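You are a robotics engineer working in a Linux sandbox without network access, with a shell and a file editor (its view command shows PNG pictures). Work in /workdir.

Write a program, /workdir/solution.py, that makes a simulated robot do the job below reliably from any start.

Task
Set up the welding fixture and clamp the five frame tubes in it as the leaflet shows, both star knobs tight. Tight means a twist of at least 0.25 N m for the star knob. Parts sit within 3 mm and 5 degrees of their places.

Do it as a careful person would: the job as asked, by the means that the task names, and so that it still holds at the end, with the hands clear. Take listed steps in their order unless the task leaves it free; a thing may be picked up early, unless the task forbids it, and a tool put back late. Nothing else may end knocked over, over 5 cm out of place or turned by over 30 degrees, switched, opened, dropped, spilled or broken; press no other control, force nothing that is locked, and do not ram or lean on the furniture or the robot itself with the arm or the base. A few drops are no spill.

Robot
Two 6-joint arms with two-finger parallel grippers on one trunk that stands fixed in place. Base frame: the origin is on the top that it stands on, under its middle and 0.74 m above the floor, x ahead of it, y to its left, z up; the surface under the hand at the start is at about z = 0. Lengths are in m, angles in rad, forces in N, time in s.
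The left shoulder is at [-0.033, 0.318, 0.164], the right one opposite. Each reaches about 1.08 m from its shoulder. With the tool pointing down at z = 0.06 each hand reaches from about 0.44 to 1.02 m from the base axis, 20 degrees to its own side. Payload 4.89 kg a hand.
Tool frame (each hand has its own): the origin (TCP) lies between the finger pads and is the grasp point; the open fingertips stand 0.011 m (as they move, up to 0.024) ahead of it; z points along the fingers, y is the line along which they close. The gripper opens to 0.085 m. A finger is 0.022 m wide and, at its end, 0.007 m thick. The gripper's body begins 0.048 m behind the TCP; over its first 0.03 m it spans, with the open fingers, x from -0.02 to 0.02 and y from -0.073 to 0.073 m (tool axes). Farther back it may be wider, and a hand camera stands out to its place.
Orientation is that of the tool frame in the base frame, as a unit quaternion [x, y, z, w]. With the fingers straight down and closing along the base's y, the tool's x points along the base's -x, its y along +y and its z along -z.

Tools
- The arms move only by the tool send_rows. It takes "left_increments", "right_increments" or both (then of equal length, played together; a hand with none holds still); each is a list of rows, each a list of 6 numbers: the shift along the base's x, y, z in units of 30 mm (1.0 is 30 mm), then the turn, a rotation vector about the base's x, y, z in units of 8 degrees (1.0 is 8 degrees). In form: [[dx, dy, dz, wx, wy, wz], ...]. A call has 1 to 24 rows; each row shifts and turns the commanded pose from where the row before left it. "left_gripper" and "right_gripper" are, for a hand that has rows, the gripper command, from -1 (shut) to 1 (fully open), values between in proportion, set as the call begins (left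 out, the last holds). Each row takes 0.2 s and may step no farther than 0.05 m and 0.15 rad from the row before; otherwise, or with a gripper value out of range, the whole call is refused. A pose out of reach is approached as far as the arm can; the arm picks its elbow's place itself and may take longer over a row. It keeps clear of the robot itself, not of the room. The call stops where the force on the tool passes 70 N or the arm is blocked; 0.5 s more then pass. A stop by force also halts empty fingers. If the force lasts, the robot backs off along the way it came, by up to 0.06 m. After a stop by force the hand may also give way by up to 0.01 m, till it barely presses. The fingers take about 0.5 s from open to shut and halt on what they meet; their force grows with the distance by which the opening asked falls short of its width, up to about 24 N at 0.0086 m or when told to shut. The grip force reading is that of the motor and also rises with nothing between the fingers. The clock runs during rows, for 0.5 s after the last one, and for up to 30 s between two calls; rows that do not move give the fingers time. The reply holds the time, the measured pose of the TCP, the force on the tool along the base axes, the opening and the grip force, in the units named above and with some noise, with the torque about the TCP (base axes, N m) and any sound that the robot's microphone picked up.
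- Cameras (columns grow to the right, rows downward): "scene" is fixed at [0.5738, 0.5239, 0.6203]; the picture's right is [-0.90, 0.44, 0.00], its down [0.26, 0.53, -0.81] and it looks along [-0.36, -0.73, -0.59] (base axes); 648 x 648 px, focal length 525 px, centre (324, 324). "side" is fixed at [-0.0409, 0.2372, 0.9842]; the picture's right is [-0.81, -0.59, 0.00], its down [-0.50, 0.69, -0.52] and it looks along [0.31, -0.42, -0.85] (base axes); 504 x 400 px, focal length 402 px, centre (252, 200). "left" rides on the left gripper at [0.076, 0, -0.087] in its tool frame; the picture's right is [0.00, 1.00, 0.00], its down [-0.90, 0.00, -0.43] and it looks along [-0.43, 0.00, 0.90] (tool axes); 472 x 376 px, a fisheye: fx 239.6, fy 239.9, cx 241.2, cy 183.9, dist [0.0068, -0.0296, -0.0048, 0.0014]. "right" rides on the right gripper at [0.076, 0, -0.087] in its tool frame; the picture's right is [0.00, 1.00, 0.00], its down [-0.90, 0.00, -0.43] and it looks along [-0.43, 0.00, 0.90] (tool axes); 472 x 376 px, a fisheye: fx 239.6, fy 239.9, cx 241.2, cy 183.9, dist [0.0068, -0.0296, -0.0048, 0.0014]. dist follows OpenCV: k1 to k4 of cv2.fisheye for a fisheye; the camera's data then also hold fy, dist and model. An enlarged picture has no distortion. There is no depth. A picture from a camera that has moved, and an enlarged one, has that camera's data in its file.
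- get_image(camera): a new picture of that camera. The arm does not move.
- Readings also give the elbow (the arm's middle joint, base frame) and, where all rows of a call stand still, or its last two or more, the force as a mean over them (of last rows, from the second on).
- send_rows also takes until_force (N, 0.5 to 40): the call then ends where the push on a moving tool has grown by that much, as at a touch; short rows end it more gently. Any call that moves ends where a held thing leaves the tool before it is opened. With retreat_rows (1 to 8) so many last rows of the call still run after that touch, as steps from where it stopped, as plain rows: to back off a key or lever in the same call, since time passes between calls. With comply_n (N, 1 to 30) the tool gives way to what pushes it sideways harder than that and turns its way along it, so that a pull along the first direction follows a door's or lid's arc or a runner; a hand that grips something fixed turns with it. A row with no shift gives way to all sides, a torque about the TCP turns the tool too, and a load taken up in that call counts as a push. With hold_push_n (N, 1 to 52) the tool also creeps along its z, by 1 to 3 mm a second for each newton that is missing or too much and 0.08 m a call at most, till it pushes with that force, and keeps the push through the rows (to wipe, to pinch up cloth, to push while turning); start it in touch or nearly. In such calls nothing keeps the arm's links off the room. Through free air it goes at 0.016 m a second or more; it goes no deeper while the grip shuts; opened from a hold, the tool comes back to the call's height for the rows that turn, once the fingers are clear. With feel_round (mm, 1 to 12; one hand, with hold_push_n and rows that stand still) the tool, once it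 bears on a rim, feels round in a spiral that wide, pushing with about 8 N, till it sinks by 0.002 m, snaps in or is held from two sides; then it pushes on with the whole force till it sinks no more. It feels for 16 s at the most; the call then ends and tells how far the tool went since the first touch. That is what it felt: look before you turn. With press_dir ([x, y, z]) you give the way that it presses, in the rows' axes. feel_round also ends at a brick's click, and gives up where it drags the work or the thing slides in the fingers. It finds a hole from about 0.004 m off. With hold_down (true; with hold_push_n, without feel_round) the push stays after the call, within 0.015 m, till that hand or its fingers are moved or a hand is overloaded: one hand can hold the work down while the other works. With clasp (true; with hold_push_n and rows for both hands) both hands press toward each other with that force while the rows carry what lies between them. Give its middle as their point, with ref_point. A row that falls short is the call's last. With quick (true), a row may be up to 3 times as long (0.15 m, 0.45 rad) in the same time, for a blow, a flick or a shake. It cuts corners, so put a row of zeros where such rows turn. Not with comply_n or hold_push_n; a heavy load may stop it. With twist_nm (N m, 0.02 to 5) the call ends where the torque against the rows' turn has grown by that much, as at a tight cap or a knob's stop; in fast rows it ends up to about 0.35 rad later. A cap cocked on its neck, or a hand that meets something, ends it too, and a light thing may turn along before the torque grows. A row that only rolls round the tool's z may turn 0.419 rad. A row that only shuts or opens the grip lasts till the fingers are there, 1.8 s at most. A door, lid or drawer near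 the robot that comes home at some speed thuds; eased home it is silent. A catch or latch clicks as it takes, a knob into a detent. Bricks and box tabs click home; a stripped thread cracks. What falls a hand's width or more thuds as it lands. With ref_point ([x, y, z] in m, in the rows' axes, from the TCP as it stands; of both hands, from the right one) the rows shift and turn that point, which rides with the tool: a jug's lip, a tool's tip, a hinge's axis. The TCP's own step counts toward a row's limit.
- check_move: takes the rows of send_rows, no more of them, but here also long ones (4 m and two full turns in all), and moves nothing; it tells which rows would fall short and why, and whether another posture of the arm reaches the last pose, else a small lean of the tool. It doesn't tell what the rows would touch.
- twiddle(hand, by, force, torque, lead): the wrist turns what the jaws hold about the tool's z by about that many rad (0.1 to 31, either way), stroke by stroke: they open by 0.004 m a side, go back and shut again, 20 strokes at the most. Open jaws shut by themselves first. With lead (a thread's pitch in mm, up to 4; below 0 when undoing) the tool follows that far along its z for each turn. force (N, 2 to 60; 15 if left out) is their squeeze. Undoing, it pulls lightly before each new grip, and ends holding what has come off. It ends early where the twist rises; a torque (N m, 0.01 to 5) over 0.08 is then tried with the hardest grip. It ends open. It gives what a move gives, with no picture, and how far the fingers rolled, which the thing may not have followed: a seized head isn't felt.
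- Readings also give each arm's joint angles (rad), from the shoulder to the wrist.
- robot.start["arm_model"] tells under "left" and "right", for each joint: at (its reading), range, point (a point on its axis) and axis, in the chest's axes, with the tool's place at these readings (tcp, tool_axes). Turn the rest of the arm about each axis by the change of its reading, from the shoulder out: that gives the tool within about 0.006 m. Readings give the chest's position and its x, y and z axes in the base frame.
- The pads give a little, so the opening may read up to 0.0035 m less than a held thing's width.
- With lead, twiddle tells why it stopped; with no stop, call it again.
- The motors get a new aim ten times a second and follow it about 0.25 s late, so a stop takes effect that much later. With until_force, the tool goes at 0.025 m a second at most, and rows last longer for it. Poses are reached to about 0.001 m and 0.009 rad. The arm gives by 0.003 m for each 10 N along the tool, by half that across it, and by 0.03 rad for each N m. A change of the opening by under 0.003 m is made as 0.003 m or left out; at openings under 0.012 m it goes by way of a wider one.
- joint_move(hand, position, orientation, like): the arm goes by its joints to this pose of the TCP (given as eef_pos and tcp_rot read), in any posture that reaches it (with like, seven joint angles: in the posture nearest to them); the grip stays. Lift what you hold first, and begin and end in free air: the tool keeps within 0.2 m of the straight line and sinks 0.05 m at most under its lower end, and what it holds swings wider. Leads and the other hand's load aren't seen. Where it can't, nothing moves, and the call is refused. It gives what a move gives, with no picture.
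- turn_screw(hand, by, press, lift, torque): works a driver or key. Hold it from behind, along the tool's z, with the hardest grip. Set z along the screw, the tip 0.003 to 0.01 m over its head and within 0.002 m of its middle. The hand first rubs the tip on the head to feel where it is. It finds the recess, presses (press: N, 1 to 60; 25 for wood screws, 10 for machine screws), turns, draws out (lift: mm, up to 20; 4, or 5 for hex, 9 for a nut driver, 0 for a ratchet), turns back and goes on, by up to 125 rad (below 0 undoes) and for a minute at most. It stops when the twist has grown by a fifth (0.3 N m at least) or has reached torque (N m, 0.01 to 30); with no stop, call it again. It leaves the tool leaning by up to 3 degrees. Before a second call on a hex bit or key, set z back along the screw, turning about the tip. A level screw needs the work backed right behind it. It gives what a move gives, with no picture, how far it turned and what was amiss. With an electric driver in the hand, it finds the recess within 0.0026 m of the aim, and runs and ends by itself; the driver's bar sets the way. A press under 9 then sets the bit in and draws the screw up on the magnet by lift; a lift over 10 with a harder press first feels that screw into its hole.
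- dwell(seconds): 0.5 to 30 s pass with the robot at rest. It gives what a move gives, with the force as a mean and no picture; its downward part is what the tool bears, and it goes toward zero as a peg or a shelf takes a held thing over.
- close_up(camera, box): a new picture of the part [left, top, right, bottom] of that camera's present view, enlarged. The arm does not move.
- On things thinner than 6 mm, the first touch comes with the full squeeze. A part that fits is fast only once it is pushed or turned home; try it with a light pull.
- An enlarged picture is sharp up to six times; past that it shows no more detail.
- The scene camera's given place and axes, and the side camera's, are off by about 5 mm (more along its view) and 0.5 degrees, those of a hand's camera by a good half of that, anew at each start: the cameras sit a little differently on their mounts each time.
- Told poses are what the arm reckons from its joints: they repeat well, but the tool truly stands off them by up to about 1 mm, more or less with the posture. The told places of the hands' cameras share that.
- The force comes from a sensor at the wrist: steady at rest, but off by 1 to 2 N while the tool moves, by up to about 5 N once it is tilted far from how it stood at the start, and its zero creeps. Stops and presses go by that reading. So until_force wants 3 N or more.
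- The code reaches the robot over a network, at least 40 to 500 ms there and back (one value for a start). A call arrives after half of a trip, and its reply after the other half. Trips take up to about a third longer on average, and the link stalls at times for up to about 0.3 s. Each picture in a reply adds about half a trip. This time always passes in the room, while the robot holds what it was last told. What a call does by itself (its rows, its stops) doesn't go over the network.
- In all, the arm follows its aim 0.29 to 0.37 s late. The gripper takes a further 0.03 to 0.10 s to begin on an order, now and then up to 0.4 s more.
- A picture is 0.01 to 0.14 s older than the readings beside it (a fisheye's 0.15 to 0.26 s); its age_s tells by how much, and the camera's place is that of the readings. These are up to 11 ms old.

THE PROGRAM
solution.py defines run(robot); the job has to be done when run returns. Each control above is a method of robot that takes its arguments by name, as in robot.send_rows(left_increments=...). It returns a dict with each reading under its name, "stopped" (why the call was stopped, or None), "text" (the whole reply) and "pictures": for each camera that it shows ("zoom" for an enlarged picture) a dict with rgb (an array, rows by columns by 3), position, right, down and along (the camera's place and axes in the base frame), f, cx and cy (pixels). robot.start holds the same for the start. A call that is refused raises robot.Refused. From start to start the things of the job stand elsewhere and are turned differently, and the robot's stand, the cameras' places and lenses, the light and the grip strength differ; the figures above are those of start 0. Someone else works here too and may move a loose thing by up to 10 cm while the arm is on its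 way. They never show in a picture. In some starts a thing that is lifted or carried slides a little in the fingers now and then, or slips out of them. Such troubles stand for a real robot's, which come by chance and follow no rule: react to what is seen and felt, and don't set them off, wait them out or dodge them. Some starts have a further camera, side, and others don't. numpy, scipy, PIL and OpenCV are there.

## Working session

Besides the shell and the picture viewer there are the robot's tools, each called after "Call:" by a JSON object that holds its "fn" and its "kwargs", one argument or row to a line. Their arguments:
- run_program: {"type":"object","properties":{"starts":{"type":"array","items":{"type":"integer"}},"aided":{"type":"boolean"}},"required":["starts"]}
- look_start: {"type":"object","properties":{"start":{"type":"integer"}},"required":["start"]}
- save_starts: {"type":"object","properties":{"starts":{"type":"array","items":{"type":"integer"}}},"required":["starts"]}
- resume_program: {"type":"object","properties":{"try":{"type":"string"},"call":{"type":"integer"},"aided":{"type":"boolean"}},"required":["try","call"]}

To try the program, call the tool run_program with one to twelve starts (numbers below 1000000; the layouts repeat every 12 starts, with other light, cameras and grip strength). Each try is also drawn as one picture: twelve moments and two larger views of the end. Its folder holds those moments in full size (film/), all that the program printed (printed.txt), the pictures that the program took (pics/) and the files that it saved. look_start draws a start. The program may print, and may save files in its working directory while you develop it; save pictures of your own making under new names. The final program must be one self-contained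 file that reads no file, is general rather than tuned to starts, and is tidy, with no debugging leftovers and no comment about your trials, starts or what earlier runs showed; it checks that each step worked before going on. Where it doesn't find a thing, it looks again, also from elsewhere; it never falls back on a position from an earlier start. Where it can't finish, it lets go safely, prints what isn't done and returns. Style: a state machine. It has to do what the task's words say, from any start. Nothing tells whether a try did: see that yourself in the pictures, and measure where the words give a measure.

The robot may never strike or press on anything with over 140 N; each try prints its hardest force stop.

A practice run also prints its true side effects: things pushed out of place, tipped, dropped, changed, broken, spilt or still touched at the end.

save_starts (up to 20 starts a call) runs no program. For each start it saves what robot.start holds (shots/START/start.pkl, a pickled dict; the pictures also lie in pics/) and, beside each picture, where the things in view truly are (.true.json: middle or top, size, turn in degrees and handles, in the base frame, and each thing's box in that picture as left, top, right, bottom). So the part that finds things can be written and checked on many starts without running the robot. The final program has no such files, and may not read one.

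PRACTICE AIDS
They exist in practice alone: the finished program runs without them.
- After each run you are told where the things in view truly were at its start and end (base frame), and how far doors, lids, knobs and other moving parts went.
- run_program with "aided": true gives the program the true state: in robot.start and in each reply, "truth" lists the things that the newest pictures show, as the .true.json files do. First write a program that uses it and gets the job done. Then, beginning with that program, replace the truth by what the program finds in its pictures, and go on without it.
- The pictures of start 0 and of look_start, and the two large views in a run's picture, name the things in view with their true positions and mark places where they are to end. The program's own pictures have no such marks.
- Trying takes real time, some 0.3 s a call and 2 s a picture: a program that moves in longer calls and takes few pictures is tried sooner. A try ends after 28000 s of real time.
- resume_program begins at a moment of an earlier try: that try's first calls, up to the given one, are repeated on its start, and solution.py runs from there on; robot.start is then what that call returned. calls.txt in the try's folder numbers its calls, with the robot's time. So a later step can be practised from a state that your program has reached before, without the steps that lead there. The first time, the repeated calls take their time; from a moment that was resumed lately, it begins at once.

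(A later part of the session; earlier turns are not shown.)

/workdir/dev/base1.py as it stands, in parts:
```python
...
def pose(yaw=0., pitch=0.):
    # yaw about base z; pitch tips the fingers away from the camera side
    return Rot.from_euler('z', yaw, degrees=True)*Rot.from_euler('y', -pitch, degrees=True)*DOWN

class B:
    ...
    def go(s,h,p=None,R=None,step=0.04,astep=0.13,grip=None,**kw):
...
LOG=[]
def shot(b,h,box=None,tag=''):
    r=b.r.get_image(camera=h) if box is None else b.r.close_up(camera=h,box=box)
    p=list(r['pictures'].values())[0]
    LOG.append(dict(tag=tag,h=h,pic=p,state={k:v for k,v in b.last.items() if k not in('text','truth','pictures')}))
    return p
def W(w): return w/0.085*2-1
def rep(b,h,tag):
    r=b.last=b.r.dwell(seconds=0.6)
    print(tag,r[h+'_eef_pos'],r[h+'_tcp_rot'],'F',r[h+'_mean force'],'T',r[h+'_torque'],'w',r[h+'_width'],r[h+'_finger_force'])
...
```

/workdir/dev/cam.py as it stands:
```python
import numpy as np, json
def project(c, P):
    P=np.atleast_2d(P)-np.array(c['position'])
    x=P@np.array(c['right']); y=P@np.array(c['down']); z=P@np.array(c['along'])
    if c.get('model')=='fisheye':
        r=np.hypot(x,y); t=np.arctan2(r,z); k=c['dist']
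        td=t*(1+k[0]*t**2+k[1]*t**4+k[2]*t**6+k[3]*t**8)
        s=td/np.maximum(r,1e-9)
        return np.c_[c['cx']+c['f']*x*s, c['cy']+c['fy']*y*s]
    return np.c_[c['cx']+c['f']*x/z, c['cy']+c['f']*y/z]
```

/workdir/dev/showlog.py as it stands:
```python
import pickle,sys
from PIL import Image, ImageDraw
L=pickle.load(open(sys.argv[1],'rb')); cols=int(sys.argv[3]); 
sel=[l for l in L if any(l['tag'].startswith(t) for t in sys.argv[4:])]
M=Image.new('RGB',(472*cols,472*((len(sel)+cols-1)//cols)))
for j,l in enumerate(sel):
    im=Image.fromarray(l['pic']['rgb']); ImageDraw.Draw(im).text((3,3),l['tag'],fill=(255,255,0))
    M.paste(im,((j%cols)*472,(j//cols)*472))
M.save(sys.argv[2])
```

```bash
cd /workdir; head -22 runs/008_start3/printed.txt; python3 dev/showlog.py runs/008_start3/log1.pkl v/a.png 4 block washer; python3 dev/showlog.py runs/008_start3/log1.pkl v/b.png 3 bar tube knobs
```

```text
a [0.3999, -0.0999, 0.2503] [0.0, 1.0, 0.0, 0.0] F [0.06, -0.29, -0.42] T [0.04, -0.03, 0.0] w 0.0851 0.0
a2 [0.3998, -0.0999, 0.2503] [0.0, 1.0, 0.0, 0.0] F [0.05, -0.26, -0.46] T [0.06, 0.0, -0.01] w 0.0851 0.0
[0.3998, -0.0999, 0.2503] [0.0, 1.0, 0.0, 0.0] [-1.e-03  1.e+00 -9.e-04]
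[0.4008, -0.1, 0.2504] [0.0, 1.0, 0.0, 0.0] [-0.0011  1.     -0.0012]
[0.4007, -0.1, 0.2504] [-0.004, 1.0, 0.0, 0.0] [-1.e-02  1.e+00 -9.e-04]
[0.4007, -0.1, 0.2504] [-0.004, 1.0, 0.0, 0.0] [-1.e-02  1.e+00 -8.e-04]
[0.4007, -0.1, 0.2504] [-0.004, 1.0, 0.0, 0.0] [-1.e-02  1.e+00 -8.e-04]
[0.4007, -0.1, 0.2504] [-0.004, 1.0, 0.0, 0.0] [-1.e-02  1.e+00 -9.e-04]
[0.4007, -0.1, 0.2503] [0.0, 1.0, 0.0, 0.0] [-1.1e-03  1.0e+00 -7.0e-04]
[0.3997, -0.1001, 0.2501] [0.0, 1.0, 0.0, 0.0] [-1.e-03  1.e+00 -8.e-04]
[0.4004, -0.0399, 0.25] [-0.099, 0.995, -0.002, -0.001]
  settled [0.4003, -0.04, 0.2501] [-0.099, 0.995, 0.0, 0.0] F [0.2, -0.45, -0.74] T [0.09, 0.04, 0.01] w 0.0851 0.2
[0.4, -0.1004, 0.2501] [0.001, 1.0, 0.002, 0.001]
  settled [0.4002, -0.0999, 0.2501] [-0.001, 1.0, 0.0, 0.001] F [-0.15, 0.34, -0.37] T [-0.02, 0.0, 0.02] w 0.0851 0.0
[0.4003, -0.0398, 0.2499] [-0.1, 0.995, -0.002, 0.0]
  settled [0.4002, -0.0396, 0.2501] [-0.1, 0.995, 0.001, 0.0] F [0.36, -0.16, -0.47] T [0.06, 0.07, 0.01] w 0.0851 0.0
[0.3998, -0.0997, 0.2499] [-0.002, 1.0, -0.001, 0.001]
  settled [0.3998, -0.0996, 0.2498] [-0.002, 1.0, -0.001, 0.001] F [0.39, 0.22, -0.37] T [-0.02, 0.06, 0.02] w 0.0851 0.2
empty [0.3757, 0.2144, 0.0698] [0.002, 1.0, 0.001, 0.0] F [0.09, 0.16, -0.32] T [-0.03, 0.02, 0.01] w 0.0441 0.1
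shut [0.3748, 0.2154, 0.0474] [0.002, 1.0, 0.0, 0.0] F [0.11, -0.38, 0.76] T [-0.04, -0.02, 0.02] w 0.0239 27.8
block held [0.4, -0.0502, 0.2199] [-0.003, 1.0, 0.0, -0.001] F [-0.13, 0.17, -3.21] T [-0.07, 0.05, 0.0] w 0.0239 27.9
block held [0.3998, -0.0497, 0.22] [-0.706, 0.708, -0.001, 0.002] F [-0.2, -0.23, -2.69] T [-0.02, -0.05, 0.01] w 0.0239 28.3
```

View /workdir/v/a.png

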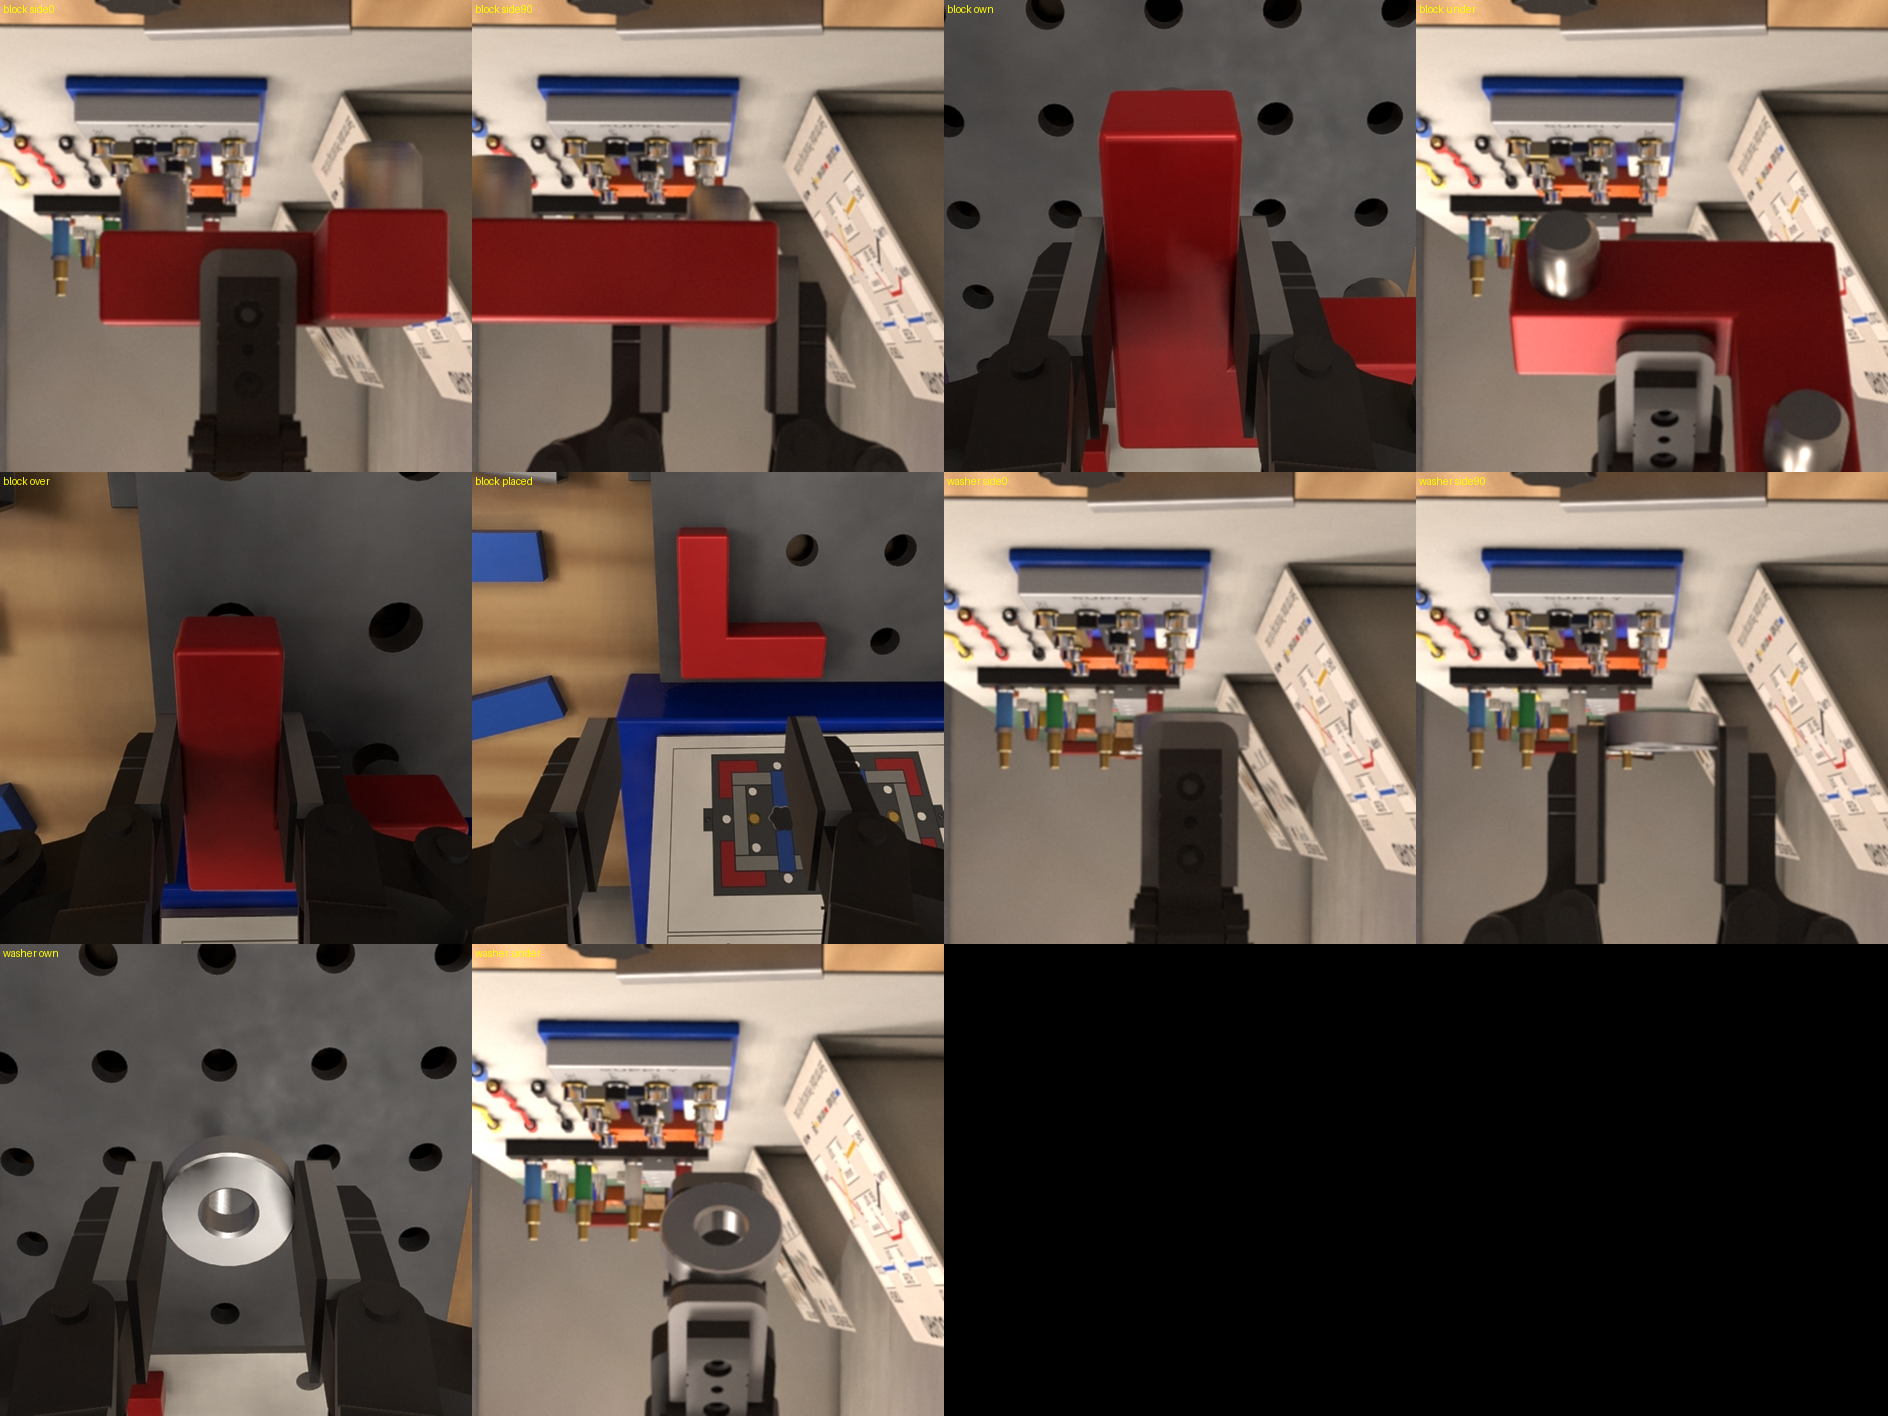

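View /workdir/v/b.png

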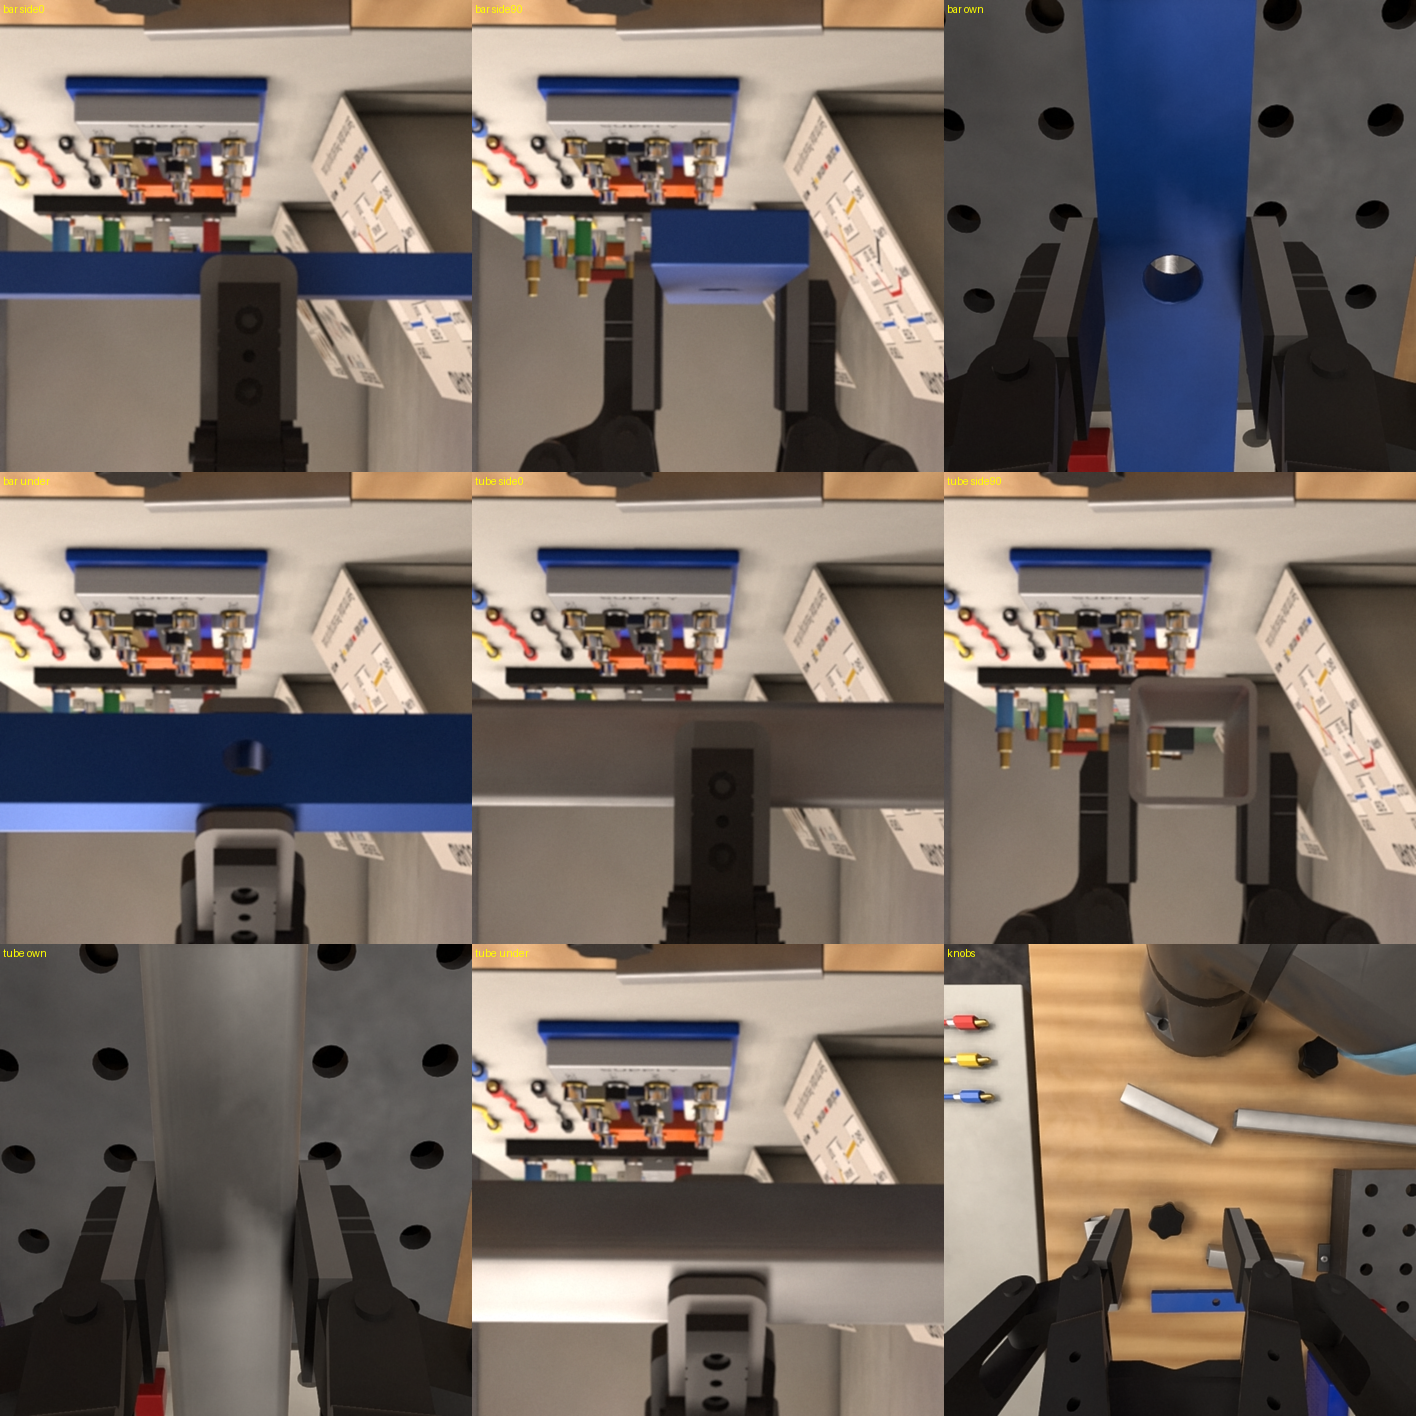

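```bash
cd /workdir; cat > dev/meas.py <<'EOF'
import pickle,sys,numpy as np,cv2
from scipy.spatial.transform import Rotation as Rot
def Rc(c): return np.array([c['right'],c['down'],c['along']]).T
def fix(c,x):
    return c['position']+Rc(c)@x[:3], Rc(c)@Rot.from_rotvec(x[3:6]).as_matrix()
def ray(c,uv,x=np.zeros(6)):
    p,R=fix(c,x)
    a=(uv[0]-c['cx'])/c['f']; b=(uv[1]-c['cy'])/c.get('fy',c['f'])
    if c.get('model')=='fisheye':
        td=np.hypot(a,b); t=td; k=c['dist']
        for _ in range(20): t=td/(1+k[0]*t**2+k[1]*t**4+k[2]*t**6+k[3]*t**8)
        d=np.array([a/td*np.sin(t),b/td*np.sin(t),np.cos(t)])
    else: d=np.array([a,b,1.])
    return p,R@d/np.linalg.norm(d)
def hit(c,uv,ax,val,x=np.zeros(6)):
    p,d=ray(c,uv,x); return p+d*(val-p[ax])/d[ax]
def tri(obs):
    A=np.zeros((3,3));b=np.zeros(3)
    for o in obs:
        p,d=ray(*o); M=np.eye(3)-np.outer(d,d); A+=M;b+=M@p
    return np.linalg.solve(A,b)
EOF
python3 - <<'EOF'
import sys; sys.path.insert(0,'dev')
from meas import *
np.set_printoptions(precision=4,suppress=True)
x=np.load('dev/cal3r.npy')
L={l['tag']:l for l in pickle.load(open('runs/008_start3/log1.pkl','rb'))}
c=L['knobs']['pic']
print(hit(c,(1166-944,1220-944),2,0.028,x),hit(c,(1318-944,1057-944),2,0.028,x))
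P=[l['pic'] for l in pickle.load(open('runs/007_start3/log1.pkl','rb')) if l['tag']=='plate']
print('stud top',tri([(P[1],(539-472,317),x),(P[5],(690-472,543-472),x),(P[2],(1073-944,153),x)]))
print('stud top2',tri([(P[1],(869-472,313),x),(P[5],(694-472,873-472),x),(P[2],(1244-944,433),x)]))
for k in ('block side0','block side90','washer side0','washer side90'):
    print(k,L[k]['pic']['position'],L[k]['pic']['f'],L[k]['state']['right_eef_pos'])
c=L['block side0']['pic']
for n,uv,y in [('peg near l',(345,180),0),('peg near r',(422,180),0),('peg top',(385,143),0.005),('pegbase',(385,208),0.012),('blk top',(385,322),0.012),('chamfer',(355,143),0),('chamfer2',(345,153),0),('finger tip',(250,249),-0.05+0.018),('blk bot',(150,231),-0.038),('blk top',(150,322),-0.038)]:
    print(n,hit(c,uv,1,y))
c=L['washer side90']['pic']
for uv in [(1598-1416,727-472),(1577-1416,727-472),(1548-1416,770-472),(1570-1416,754-472),(1604-1416,883-472),(1660-1416,712-472)]: print(uv,hit(c,uv,1,-0.05+0.011))
EOF
```

```text
[ 0.3428 -0.465   0.028 ] [ 0.1451 -0.2811  0.028 ]
stud top [ 0.405  -0.115   0.0916]
stud top2 [0.4048 0.0352 0.0917]
block side0 [0.3996 0.2807 0.2181] 1369.8 [0.4, -0.0502, 0.2199]
block side90 [0.3996 0.2807 0.2181] 1369.8 [0.3998, -0.0497, 0.22]
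washer side0 [0.3997 0.2811 0.218 ] 1369.8 [0.3996, -0.0498, 0.2197]
washer side90 [0.3997 0.2809 0.218 ] 1369.8 [0.3996, -0.0498, 0.2196]
peg near l [0.4237 0.     0.183 ]
peg near r [0.4395 0.     0.1829]
peg top [0.4313 0.005  0.1761]
pegbase [0.4306 0.012  0.1899]
blk top [0.4307 0.012  0.2123]
chamfer [0.4257 0.     0.1754]
chamfer2 [0.4237 0.     0.1774]
finger tip [ 0.4048 -0.032   0.1948]
blk bot [ 0.3817 -0.038   0.1903]
blk top [ 0.3818 -0.038   0.2115]
(182, 255) [ 0.3892 -0.039   0.1956]
(161, 255) [ 0.3843 -0.039   0.1956]
(132, 298) [ 0.3776 -0.039   0.2057]
(154, 282) [ 0.3827 -0.039   0.202 ]
(188, 411) [ 0.3907 -0.039   0.232 ]
(244, 240) [ 0.4036 -0.039   0.192 ]
```

```bash
cd /workdir; cp dev/base1.py solution.py; cat >> solution.py <<'EOF'
def show(b,tag,yaws=(0,90)):
    b.go('right',[b.last['right_eef_pos'][0],b.last['right_eef_pos'][1],0.2])
    for y in yaws:
        b.go('right',[0.40,-0.05,0.22],pose(y,0)); rep(b,'right',tag+' held')
        shot(b,'left',[201,124,281,204],tag+' side%d'%y)
    shot(b,'right',[161,130,321,290],tag+' own')
    b.go('right',[0.40,-0.05,0.22],Rot.from_euler('x',60,degrees=True)*pose(0,0))
    shot(b,'left',[201,144,281,224],tag+' under')
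    b.go('right',[0.40,-0.05,0.22],pose(0,0))
def take(b,tag,p,yaw,w):
    b.go('right',[p[0],p[1],0.2],pose(yaw,0),grip=W(w+0.02))
    b.go('right',[p[0],p[1],p[2]+0.06]); rep(b,'right',tag+' empty'); shot(b,'right',[161,100,321,260],tag+' pre')
    b.go('right',p,step=0.01)
    b.go('right',grip=-1); rep(b,'right',tag+' shut')
def run(robot):
    b=B(robot)
    b.go('left',[0.40,0.45,0.3],pose(-90,0))
    take(b,'pin',[0.159,0.115,0.055],0,0.024)
    b.go('right',[0.159,0.115,0.2]); b.go('right',[0.4,-0.05,0.22])
    b.go('left',[0.40,0.17,0.25],pose(-90,64.5))
    show(b,'pin')
    b.go('right',[0.405,-0.165,0.15],pose(90,0)); b.go('right',[0.4062,-0.165,0.105]); shot(b,'right',[161,100,321,260],'pin over')
    b.go('right',[0.4062,-0.165,0.07],step=0.004,until_force=10); rep(b,'right','pin in')
    b.go('right',grip=W(0.044)); b.go('right',[0.405,-0.165,0.2])
    take(b,'knob',[0.3428,-0.465,0.035],0,0.044)
    show(b,'knob')
    b.go('right',[0.405,-0.115,0.15]); b.go('right',[0.405,-0.115,0.135]); shot(b,'right',[161,100,321,260],'knob over')
    b.go('right',[0.405,-0.115,0.11],step=0.004,until_force=6); rep(b,'right','knob on'); shot(b,'left',[201,50,281,130],'knob on')
    for k in range(2):
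        r=b.last=robot.twiddle(hand='right',by=12.0,force=20,torque=0.35,lead=1.5)
        print([l for l in r['text'].split('\n') if not l.startswith(('left','chest'))]); print([k for k in r if not k.startswith(('left','chest'))])
        shot(b,'left',[201,50,281,130],'knob tw')
    pickle.dump(LOG,open('log1.pkl','wb'))
EOF
```

```text
(no output)
```

Call:
{"fn": "run_program", "kwargs": {
  "starts": [3]
}}

```text
start 3: the program ran to its end; ended at 194 s after 57 calls; force stops 0; side effects: none; picture: runs/009_start3/film.png
truly, at the start (base frame, m): corner block middle [0.377, 0.345, 0.022], turned -90.0 degrees; corner block middle [0.377, 0.24, 0.022], turned -90.0 degrees; corner block middle [0.558, 0.35, 0.02], turned 103.0 degrees; corner block middle [0.482, 0.24, 0.022], turned -90.0 degrees; stop pin middle [0.159, 0.115, 0.026], turned -102.0 degrees; stop pin middle [0.101, 0.195, 0.026], turned -49.0 degrees; stop pin middle [0.14, 0.252, 0.026], turned 74.0 degrees; stop pin middle [0.371, 0.421, 0.026], turned -128.0 degrees; long tube middle [0.226, 0.13, 0.013], turned -93.0 degrees; long tube middle [0.231, -0.214, 0.013], turned -96.0 degrees; short tube middle [0.211, -0.46, 0.013], turned -116.0 degrees; short tube middle [0.404, -0.349, 0.013], turned -98.0 degrees; short tube middle [0.406, -0.551, 0.013], turned 8.0 degrees; clamp bar middle [0.466, -0.398, 0.005], turned -90.0 degrees; thick washer middle [0.106, -0.148, 0.004], turned -152.0 degrees; clamp bar middle [0.583, -0.398, 0.005], turned -74.0 degrees
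truly, at the end (base frame, m): corner block middle [0.377, 0.345, 0.022], turned -90.0 degrees; corner block middle [0.377, 0.24, 0.022], turned -90.0 degrees; corner block middle [0.558, 0.35, 0.02], turned 103.0 degrees; corner block middle [0.482, 0.24, 0.022], turned -90.0 degrees; stop pin middle [0.405, -0.165, 0.052], turned -12.0 degrees; stop pin middle [0.101, 0.195, 0.026], turned -49.0 degrees; stop pin middle [0.14, 0.252, 0.026], turned 74.0 degrees; stop pin middle [0.371, 0.421, 0.026], turned -128.0 degrees; long tube middle [0.226, 0.13, 0.013], turned -93.0 degrees; long tube middle [0.231, -0.214, 0.013], turned -96.0 degrees; short tube middle [0.211, -0.46, 0.013], turned -116.0 degrees; short tube middle [0.404, -0.349, 0.013], turned -98.0 degrees; short tube middle [0.406, -0.551, 0.013], turned 8.0 degrees; clamp bar middle [0.466, -0.398, 0.005], turned -90.0 degrees; thick washer middle [0.106, -0.148, 0.004], turned -152.0 degrees; clamp bar middle [0.583, -0.398, 0.005], turned -74.0 degrees
3, 0.0] w 0.0236 27.8
pin held [0.4005, -0.0495, 0.2198] [0.708, -0.707, -0.001, 0.001] F [-0.02, 0.09, -2.25] T [0.02, -0.02, 0.0] w 0.0236 27.9
STOP stopped in row 8 (right hand): the force on the tool changed by as much as was asked; the commanded pose now lies on the row's line, as far along as the tool got
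pin in [0.4053, -0.1649, 0.0812] [0.708, -0.706, 0.001, 0.001] F [-2.54, -0.71, 0.49] T [0.04, 0.21, 0.04] w 0.0236 27.9
knob empty [0.3431, -0.4646, 0.0952] [0.002, 1.0, -0.001, 0.0] F [-0.01, 0.03, -0.32] T [-0.01, -0.02, 0.02] w 0.0638 0.1
knob shut [0.3434, -0.4652, 0.035] [0.002, 1.0, -0.001, 0.0] F [-0.3, 0.11, -0.37] T [-0.01, -0.02, 0.01] w 0.0456 28.1
knob held [0.4002, -0.0505, 0.2204] [0.002, 1.0, -0.001, 0.0] F [-0.34, -0.29, -1.18] T [0.07, -0.03, 0.02] w 0.0456 27.9
knob held [0.4003, -0.0497, 0.2207] [0.707, -0.707, 0.0, 0.0] F [0.0, 0.09, -1.26] T [0.0, 0.03, 0.0] w 0.0456 27.7
STOP stopped in row 4 (right hand): the force on the tool changed by as much as was asked; the commanded pose now lies on the row's line, as far along as the tool got
knob on [0.4043, -0.1149, 0.1277] [0.0, 1.0, -0.003, -0.001] F [0.02, -0.28, -3.29] T [0.08, 0.01, -0.01] w 0.0441 27.6
['clock: 148.9', 'right_eef_pos: [0.405, -0.1148, 0.1295]', 'right_tcp_rot: [-0.279, 0.96, -0.003, 0.0]', 'right_force: [0.0, -0.3, -0.6]', 'right_mean force: [-0.14, -0.02, -0.69]', 'right_torque: [0.07, 0.01, 0.02]', 'right_width: 0.0657', 'right_finger_force: 0.1', 'right_joint angles: [0.431, 0.035, 0.0, 2.122, 2.157, 1.576, -0.133]', 'right_elbow: [0.071, -0.4068, 0.5891]', 'fingers rolled: 12.008', 'strokes: 6']
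['stopped', 'text', 'clock', 'right_eef_pos', 'right_tcp_rot', 'right_force', 'right_mean force', 'right_torque', 'right_width', 'right_finger_force', 'right_joint angles', 'right_elbow', 'fingers rolled', 'strokes', 'pictures']
['clock: 193.6', 'right_eef_pos: [0.4052, -0.1148, 0.1282]', 'right_tcp_rot: [0.843, 0.537, -0.004, 0.002]', 'right_force: [0.2, 0.2, -0.5]', 'right_mean force: [0.05, -0.2, -0.59]', 'right_torque: [0.01, 0.04, 0.02]', 'right_width: 0.0616', 'right_finger_force: 0.0', 'right_joint angles: [0.431, 0.04, 0.0, 2.121, 2.154, 1.576, 2.438]', 'right_elbow: [0.072, -0.407, 0.5891]', 'fingers rolled: 12.008', 'strokes: 5']
['stopped', 'text', 'clock', 'right_eef_pos', 'right_tcp_rot', 'right_force', 'right_mean force', 'right_torque', 'right_width', 'right_finger_force', 'right_joint angles', 'right_elbow', 'fingers rolled', 'strokes', 'pictures']
```

```bash
cd /workdir; d=$(ls -d runs/* | tail -1); python3 dev/showlog.py $d/log1.pkl v/a.png 5 pin knob
```

```text
(no output)
```

View /workdir/v/a.png

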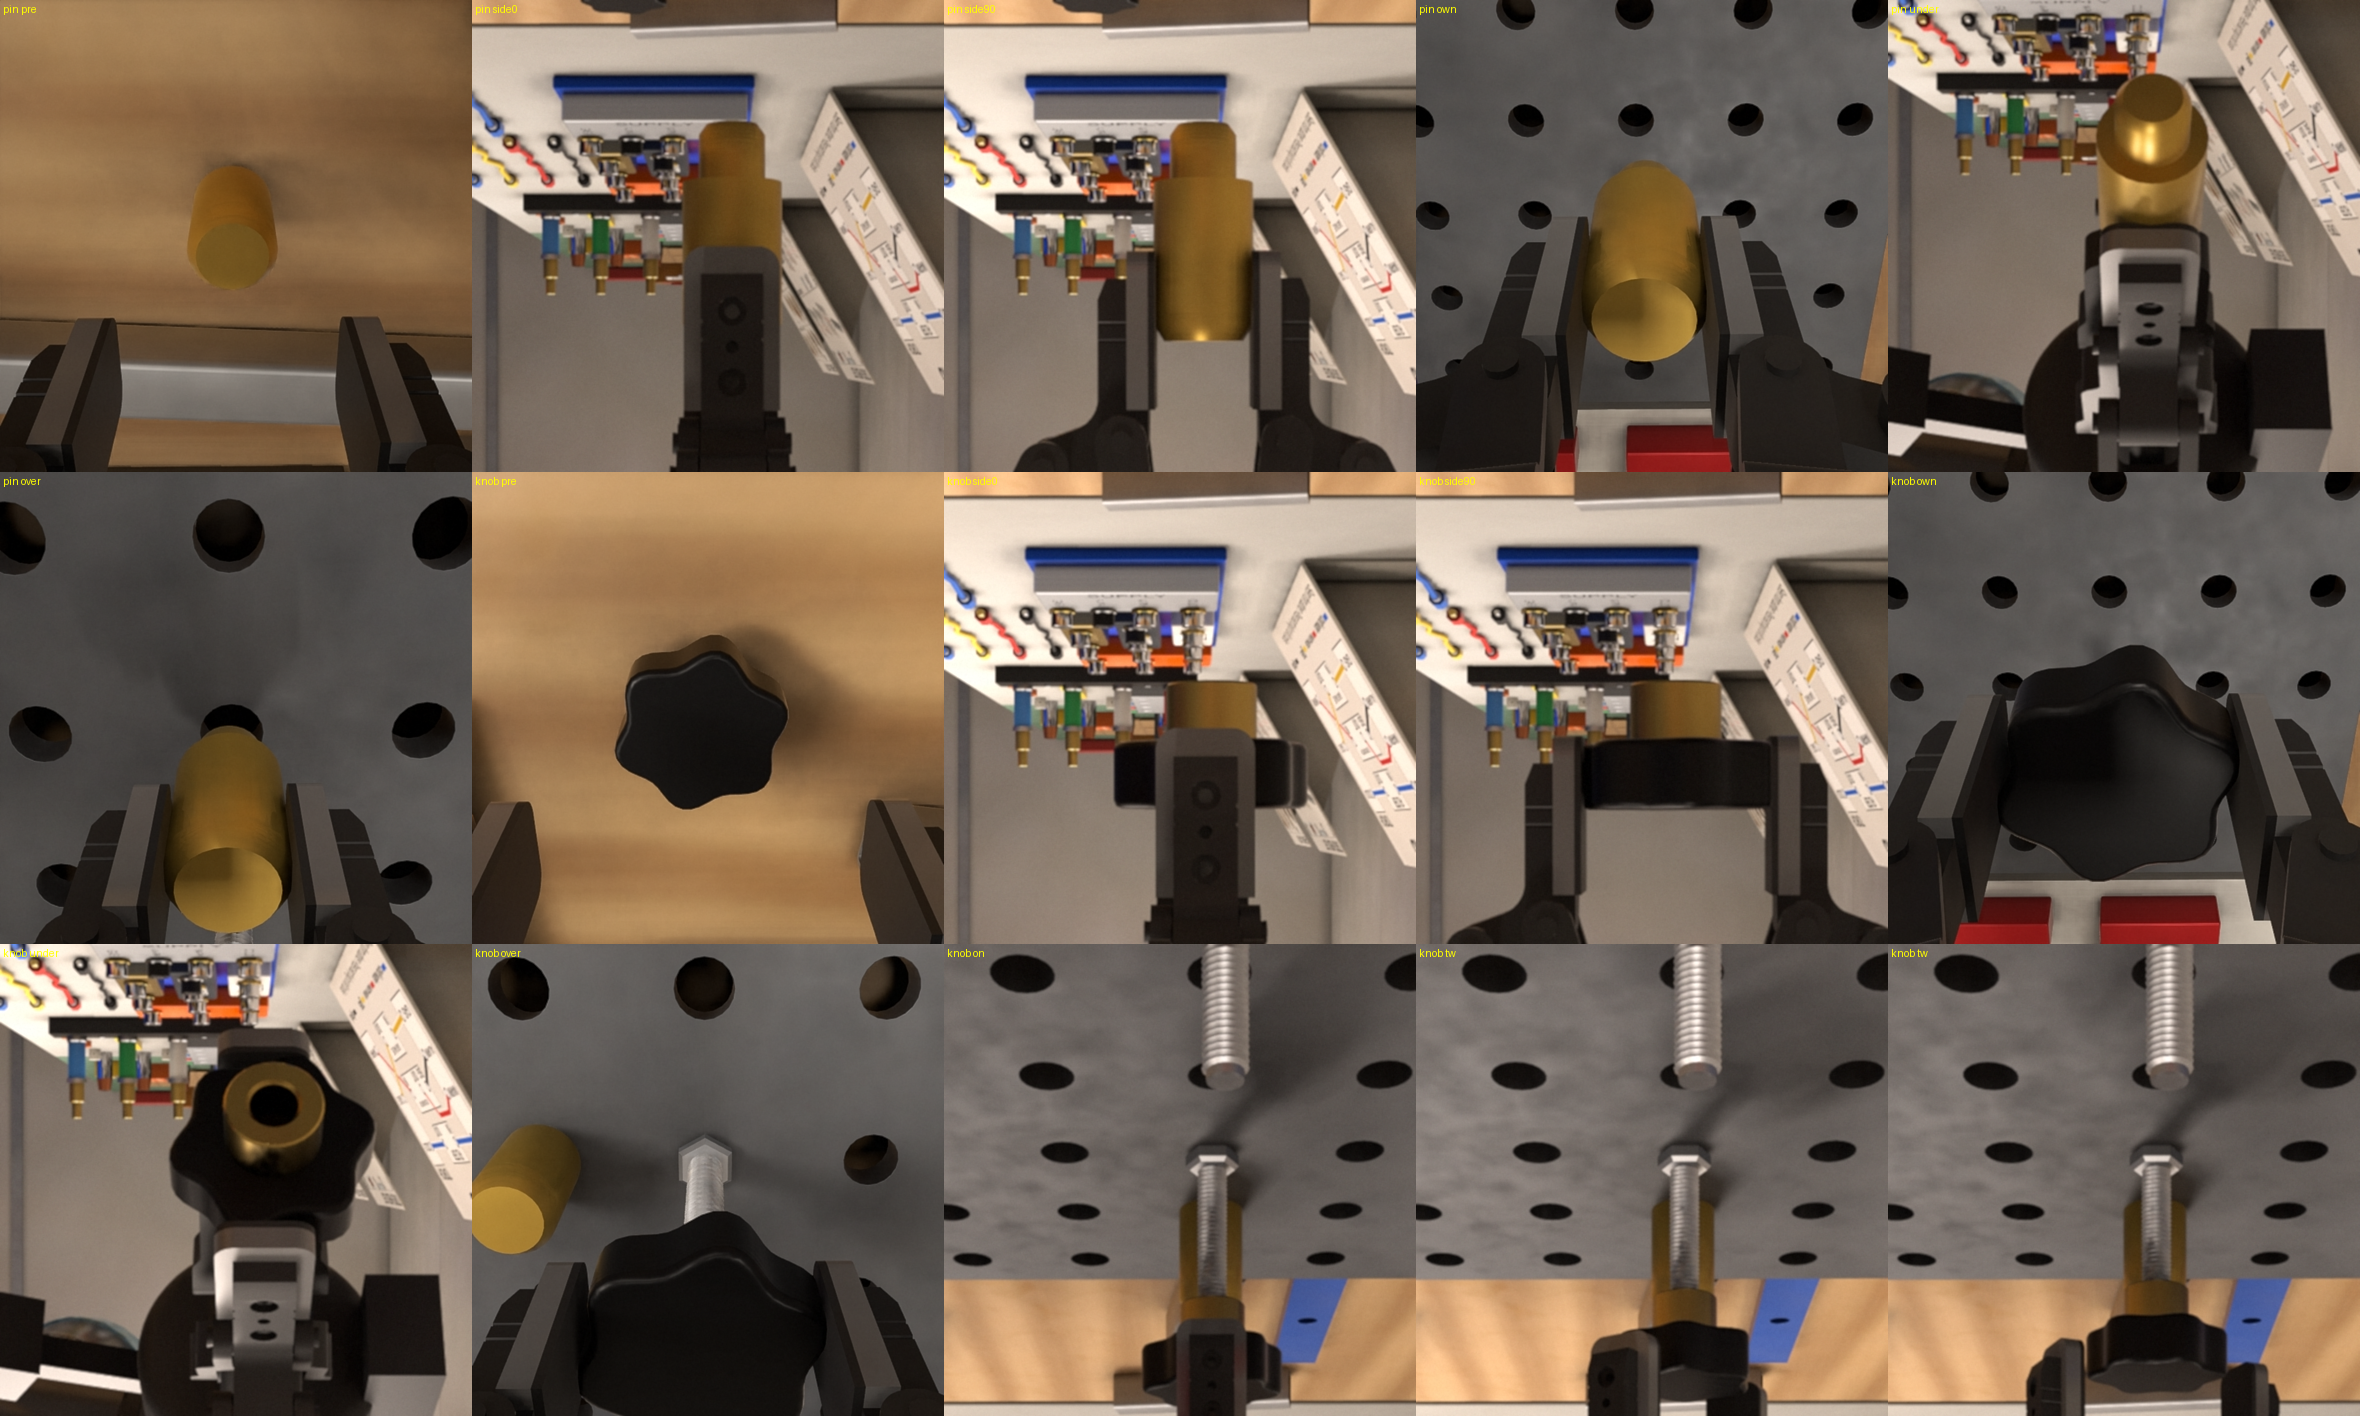

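```bash
cd /workdir
python3 - <<'EOF'
import sys; sys.path.insert(0,'dev')
from meas import *
from cam import project
np.set_printoptions(precision=4,suppress=True)
x=np.load('dev/cal3r.npy')
L=pickle.load(open('runs/007_start3/log1.pkl','rb'))
T={}
for l in L: T.setdefault(l['tag'],[]).append(l)
c=T['leaflet'][0]['pic']; y=-0.04+0.19
print('leaflet (y assumed)'); 
for n,uv in [('base near bottom',(1133-944,522-472)),('base near top',(1128-944,556-472)),('base far top',(1283-944,561-472)),('base far bot',(1276-944,527-472))]:
    print(n,hit(c,uv,2,0.0) if 'bot' in n else hit(c,uv,1,0.16))
c2=T['wall'][0]['pic']
print('top corner y=.14',hit(c,(1263-944,787-472),1,0.14),hit(c,(1137-944,586-472),1,0.14))
print('wall',hit(c2,(1660-1416,702-472),2,0))
c=T['grip0_1'][0]['pic']; s=T['grip0_1'][0]['state']
t=np.array(s['right_eef_pos'])
for n,uv,y in [('cam',(64,396),0.012),('cam',(92,349),-0.012),('cam',(128,370),-0.012),('cam',(108,414),0.012),('box',(343,357),0.017),('box',(343,424),0.017),('box',(300,357),0.017),('body',(177,440),0),('body top',(245,378),0),('link',(210,350),0.03),('link',(218,265),0.06),('tip',(245,172),0.05)]:
    print(n,hit(c,uv,1,t[1]+y)-t)
for k,tag in enumerate(['grip90_1','grip90_0.0','grip90_-0.4','grip90_-1']):
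    c=T[tag][0]['pic']; t=np.array(T[tag][0]['state']['right_eef_pos'])
    pts={0:[(1262,179),(1280,179),(1289,195),(1290,245),(1325,268),(1315,372),(1222,287),(1264,345)],1:[(285+944,630-472),(296+944,630-472),(305+944,645-472),(306+944,697-472),(335+944,712-472),(368+944,808-472)],2:[(738+472,627-472),(752+472,627-472),(762+472,642-472),(763+472,695-472),(792+472,710-472),(837+472,802-472)],3:[(1187,627-472),(1200,627-472),(1210,642-472),(1211,695-472),(1238,708-472),(1301,790-472)]}[k]
    print(tag,[tuple(np.round((hit(c,(u-944,v),1,t[1]+(0.011 if i<4 else 0.014))-t)[[0,2]]*1000,1).tolist()) for i,(u,v) in enumerate(pts)])
# ortho views of the starts
import json
def ortho(c,yc,z=0.0,s=0.002):
    X,Y=np.meshgrid(np.arange(-0.1,0.85,s),np.arange(-0.85,0.95,s),indexing='ij')
    uv=project(c,np.c_[X.ravel(),Y.ravel()+yc,np.full(X.size,z)]).reshape(*X.shape,2).astype(np.float32)
    return cv2.remap(c['rgb'],uv[...,0],uv[...,1],cv2.INTER_LINEAR)
YC=[-.34,-.44,-.09,-.04,-.54,-.14,-.44,-.54,-.44,-.54,-.44,-.04]
ims=[]
for s in (0,3,4,11):
    d=pickle.load(open(f'shots/{s}/start.pkl','rb'))['pictures']
    ims.append(np.hstack([ortho(d[k],YC[s]) for k in ('left','right')]))
cv2.imwrite('v/a.png',np.vstack(ims)[:,:,::-1])
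EOF
```

```text
leaflet (y assumed)
base near bottom [0.5501 0.1846 0.    ]
base near top [0.5438 0.16   0.0421]
base far top [0.7575 0.16   0.0441]
base far bot [0.7485 0.1836 0.    ]
top corner y=.14 [0.7131 0.14   0.336 ] [0.5563 0.14   0.0791]
wall [0.7456 0.4574 0.    ]
cam [-0.0912  0.012   0.104 ]
cam [-0.0815 -0.012   0.0832]
cam [-0.061  -0.012   0.0952]
cam [-0.0678  0.012   0.1137]
box [0.0568 0.017  0.0824]
box [0.0568 0.017  0.1177]
box [0.0342 0.017  0.0824]
body [-0.032   0.      0.1314]
body top [0.0055 0.     0.0972]
link [-0.0127  0.03    0.0763]
link [-0.0079  0.06    0.0319]
tip [ 0.0047  0.05   -0.0118]
grip90_1 [(44.6, -11.3), (54.2, -11.3), (59.0, -2.8), (59.5, 24.0), (77.6, 36.2), (72.3, 91.4), (22.9, 46.2), (45.2, 77.0)]
grip90_0.0 [(27.0, -22.5), (32.9, -22.5), (37.7, -14.5), (38.2, 13.4), (53.3, 21.4), (70.9, 72.4)]
grip90_-0.4 [(16.9, -24.1), (24.4, -24.1), (29.8, -16.1), (30.3, 12.3), (45.5, 20.3), (69.4, 69.2)]
grip90_-1 [(4.6, -24.1), (11.6, -24.1), (16.9, -16.1), (17.5, 12.3), (31.6, 19.2), (65.1, 62.8)]
```

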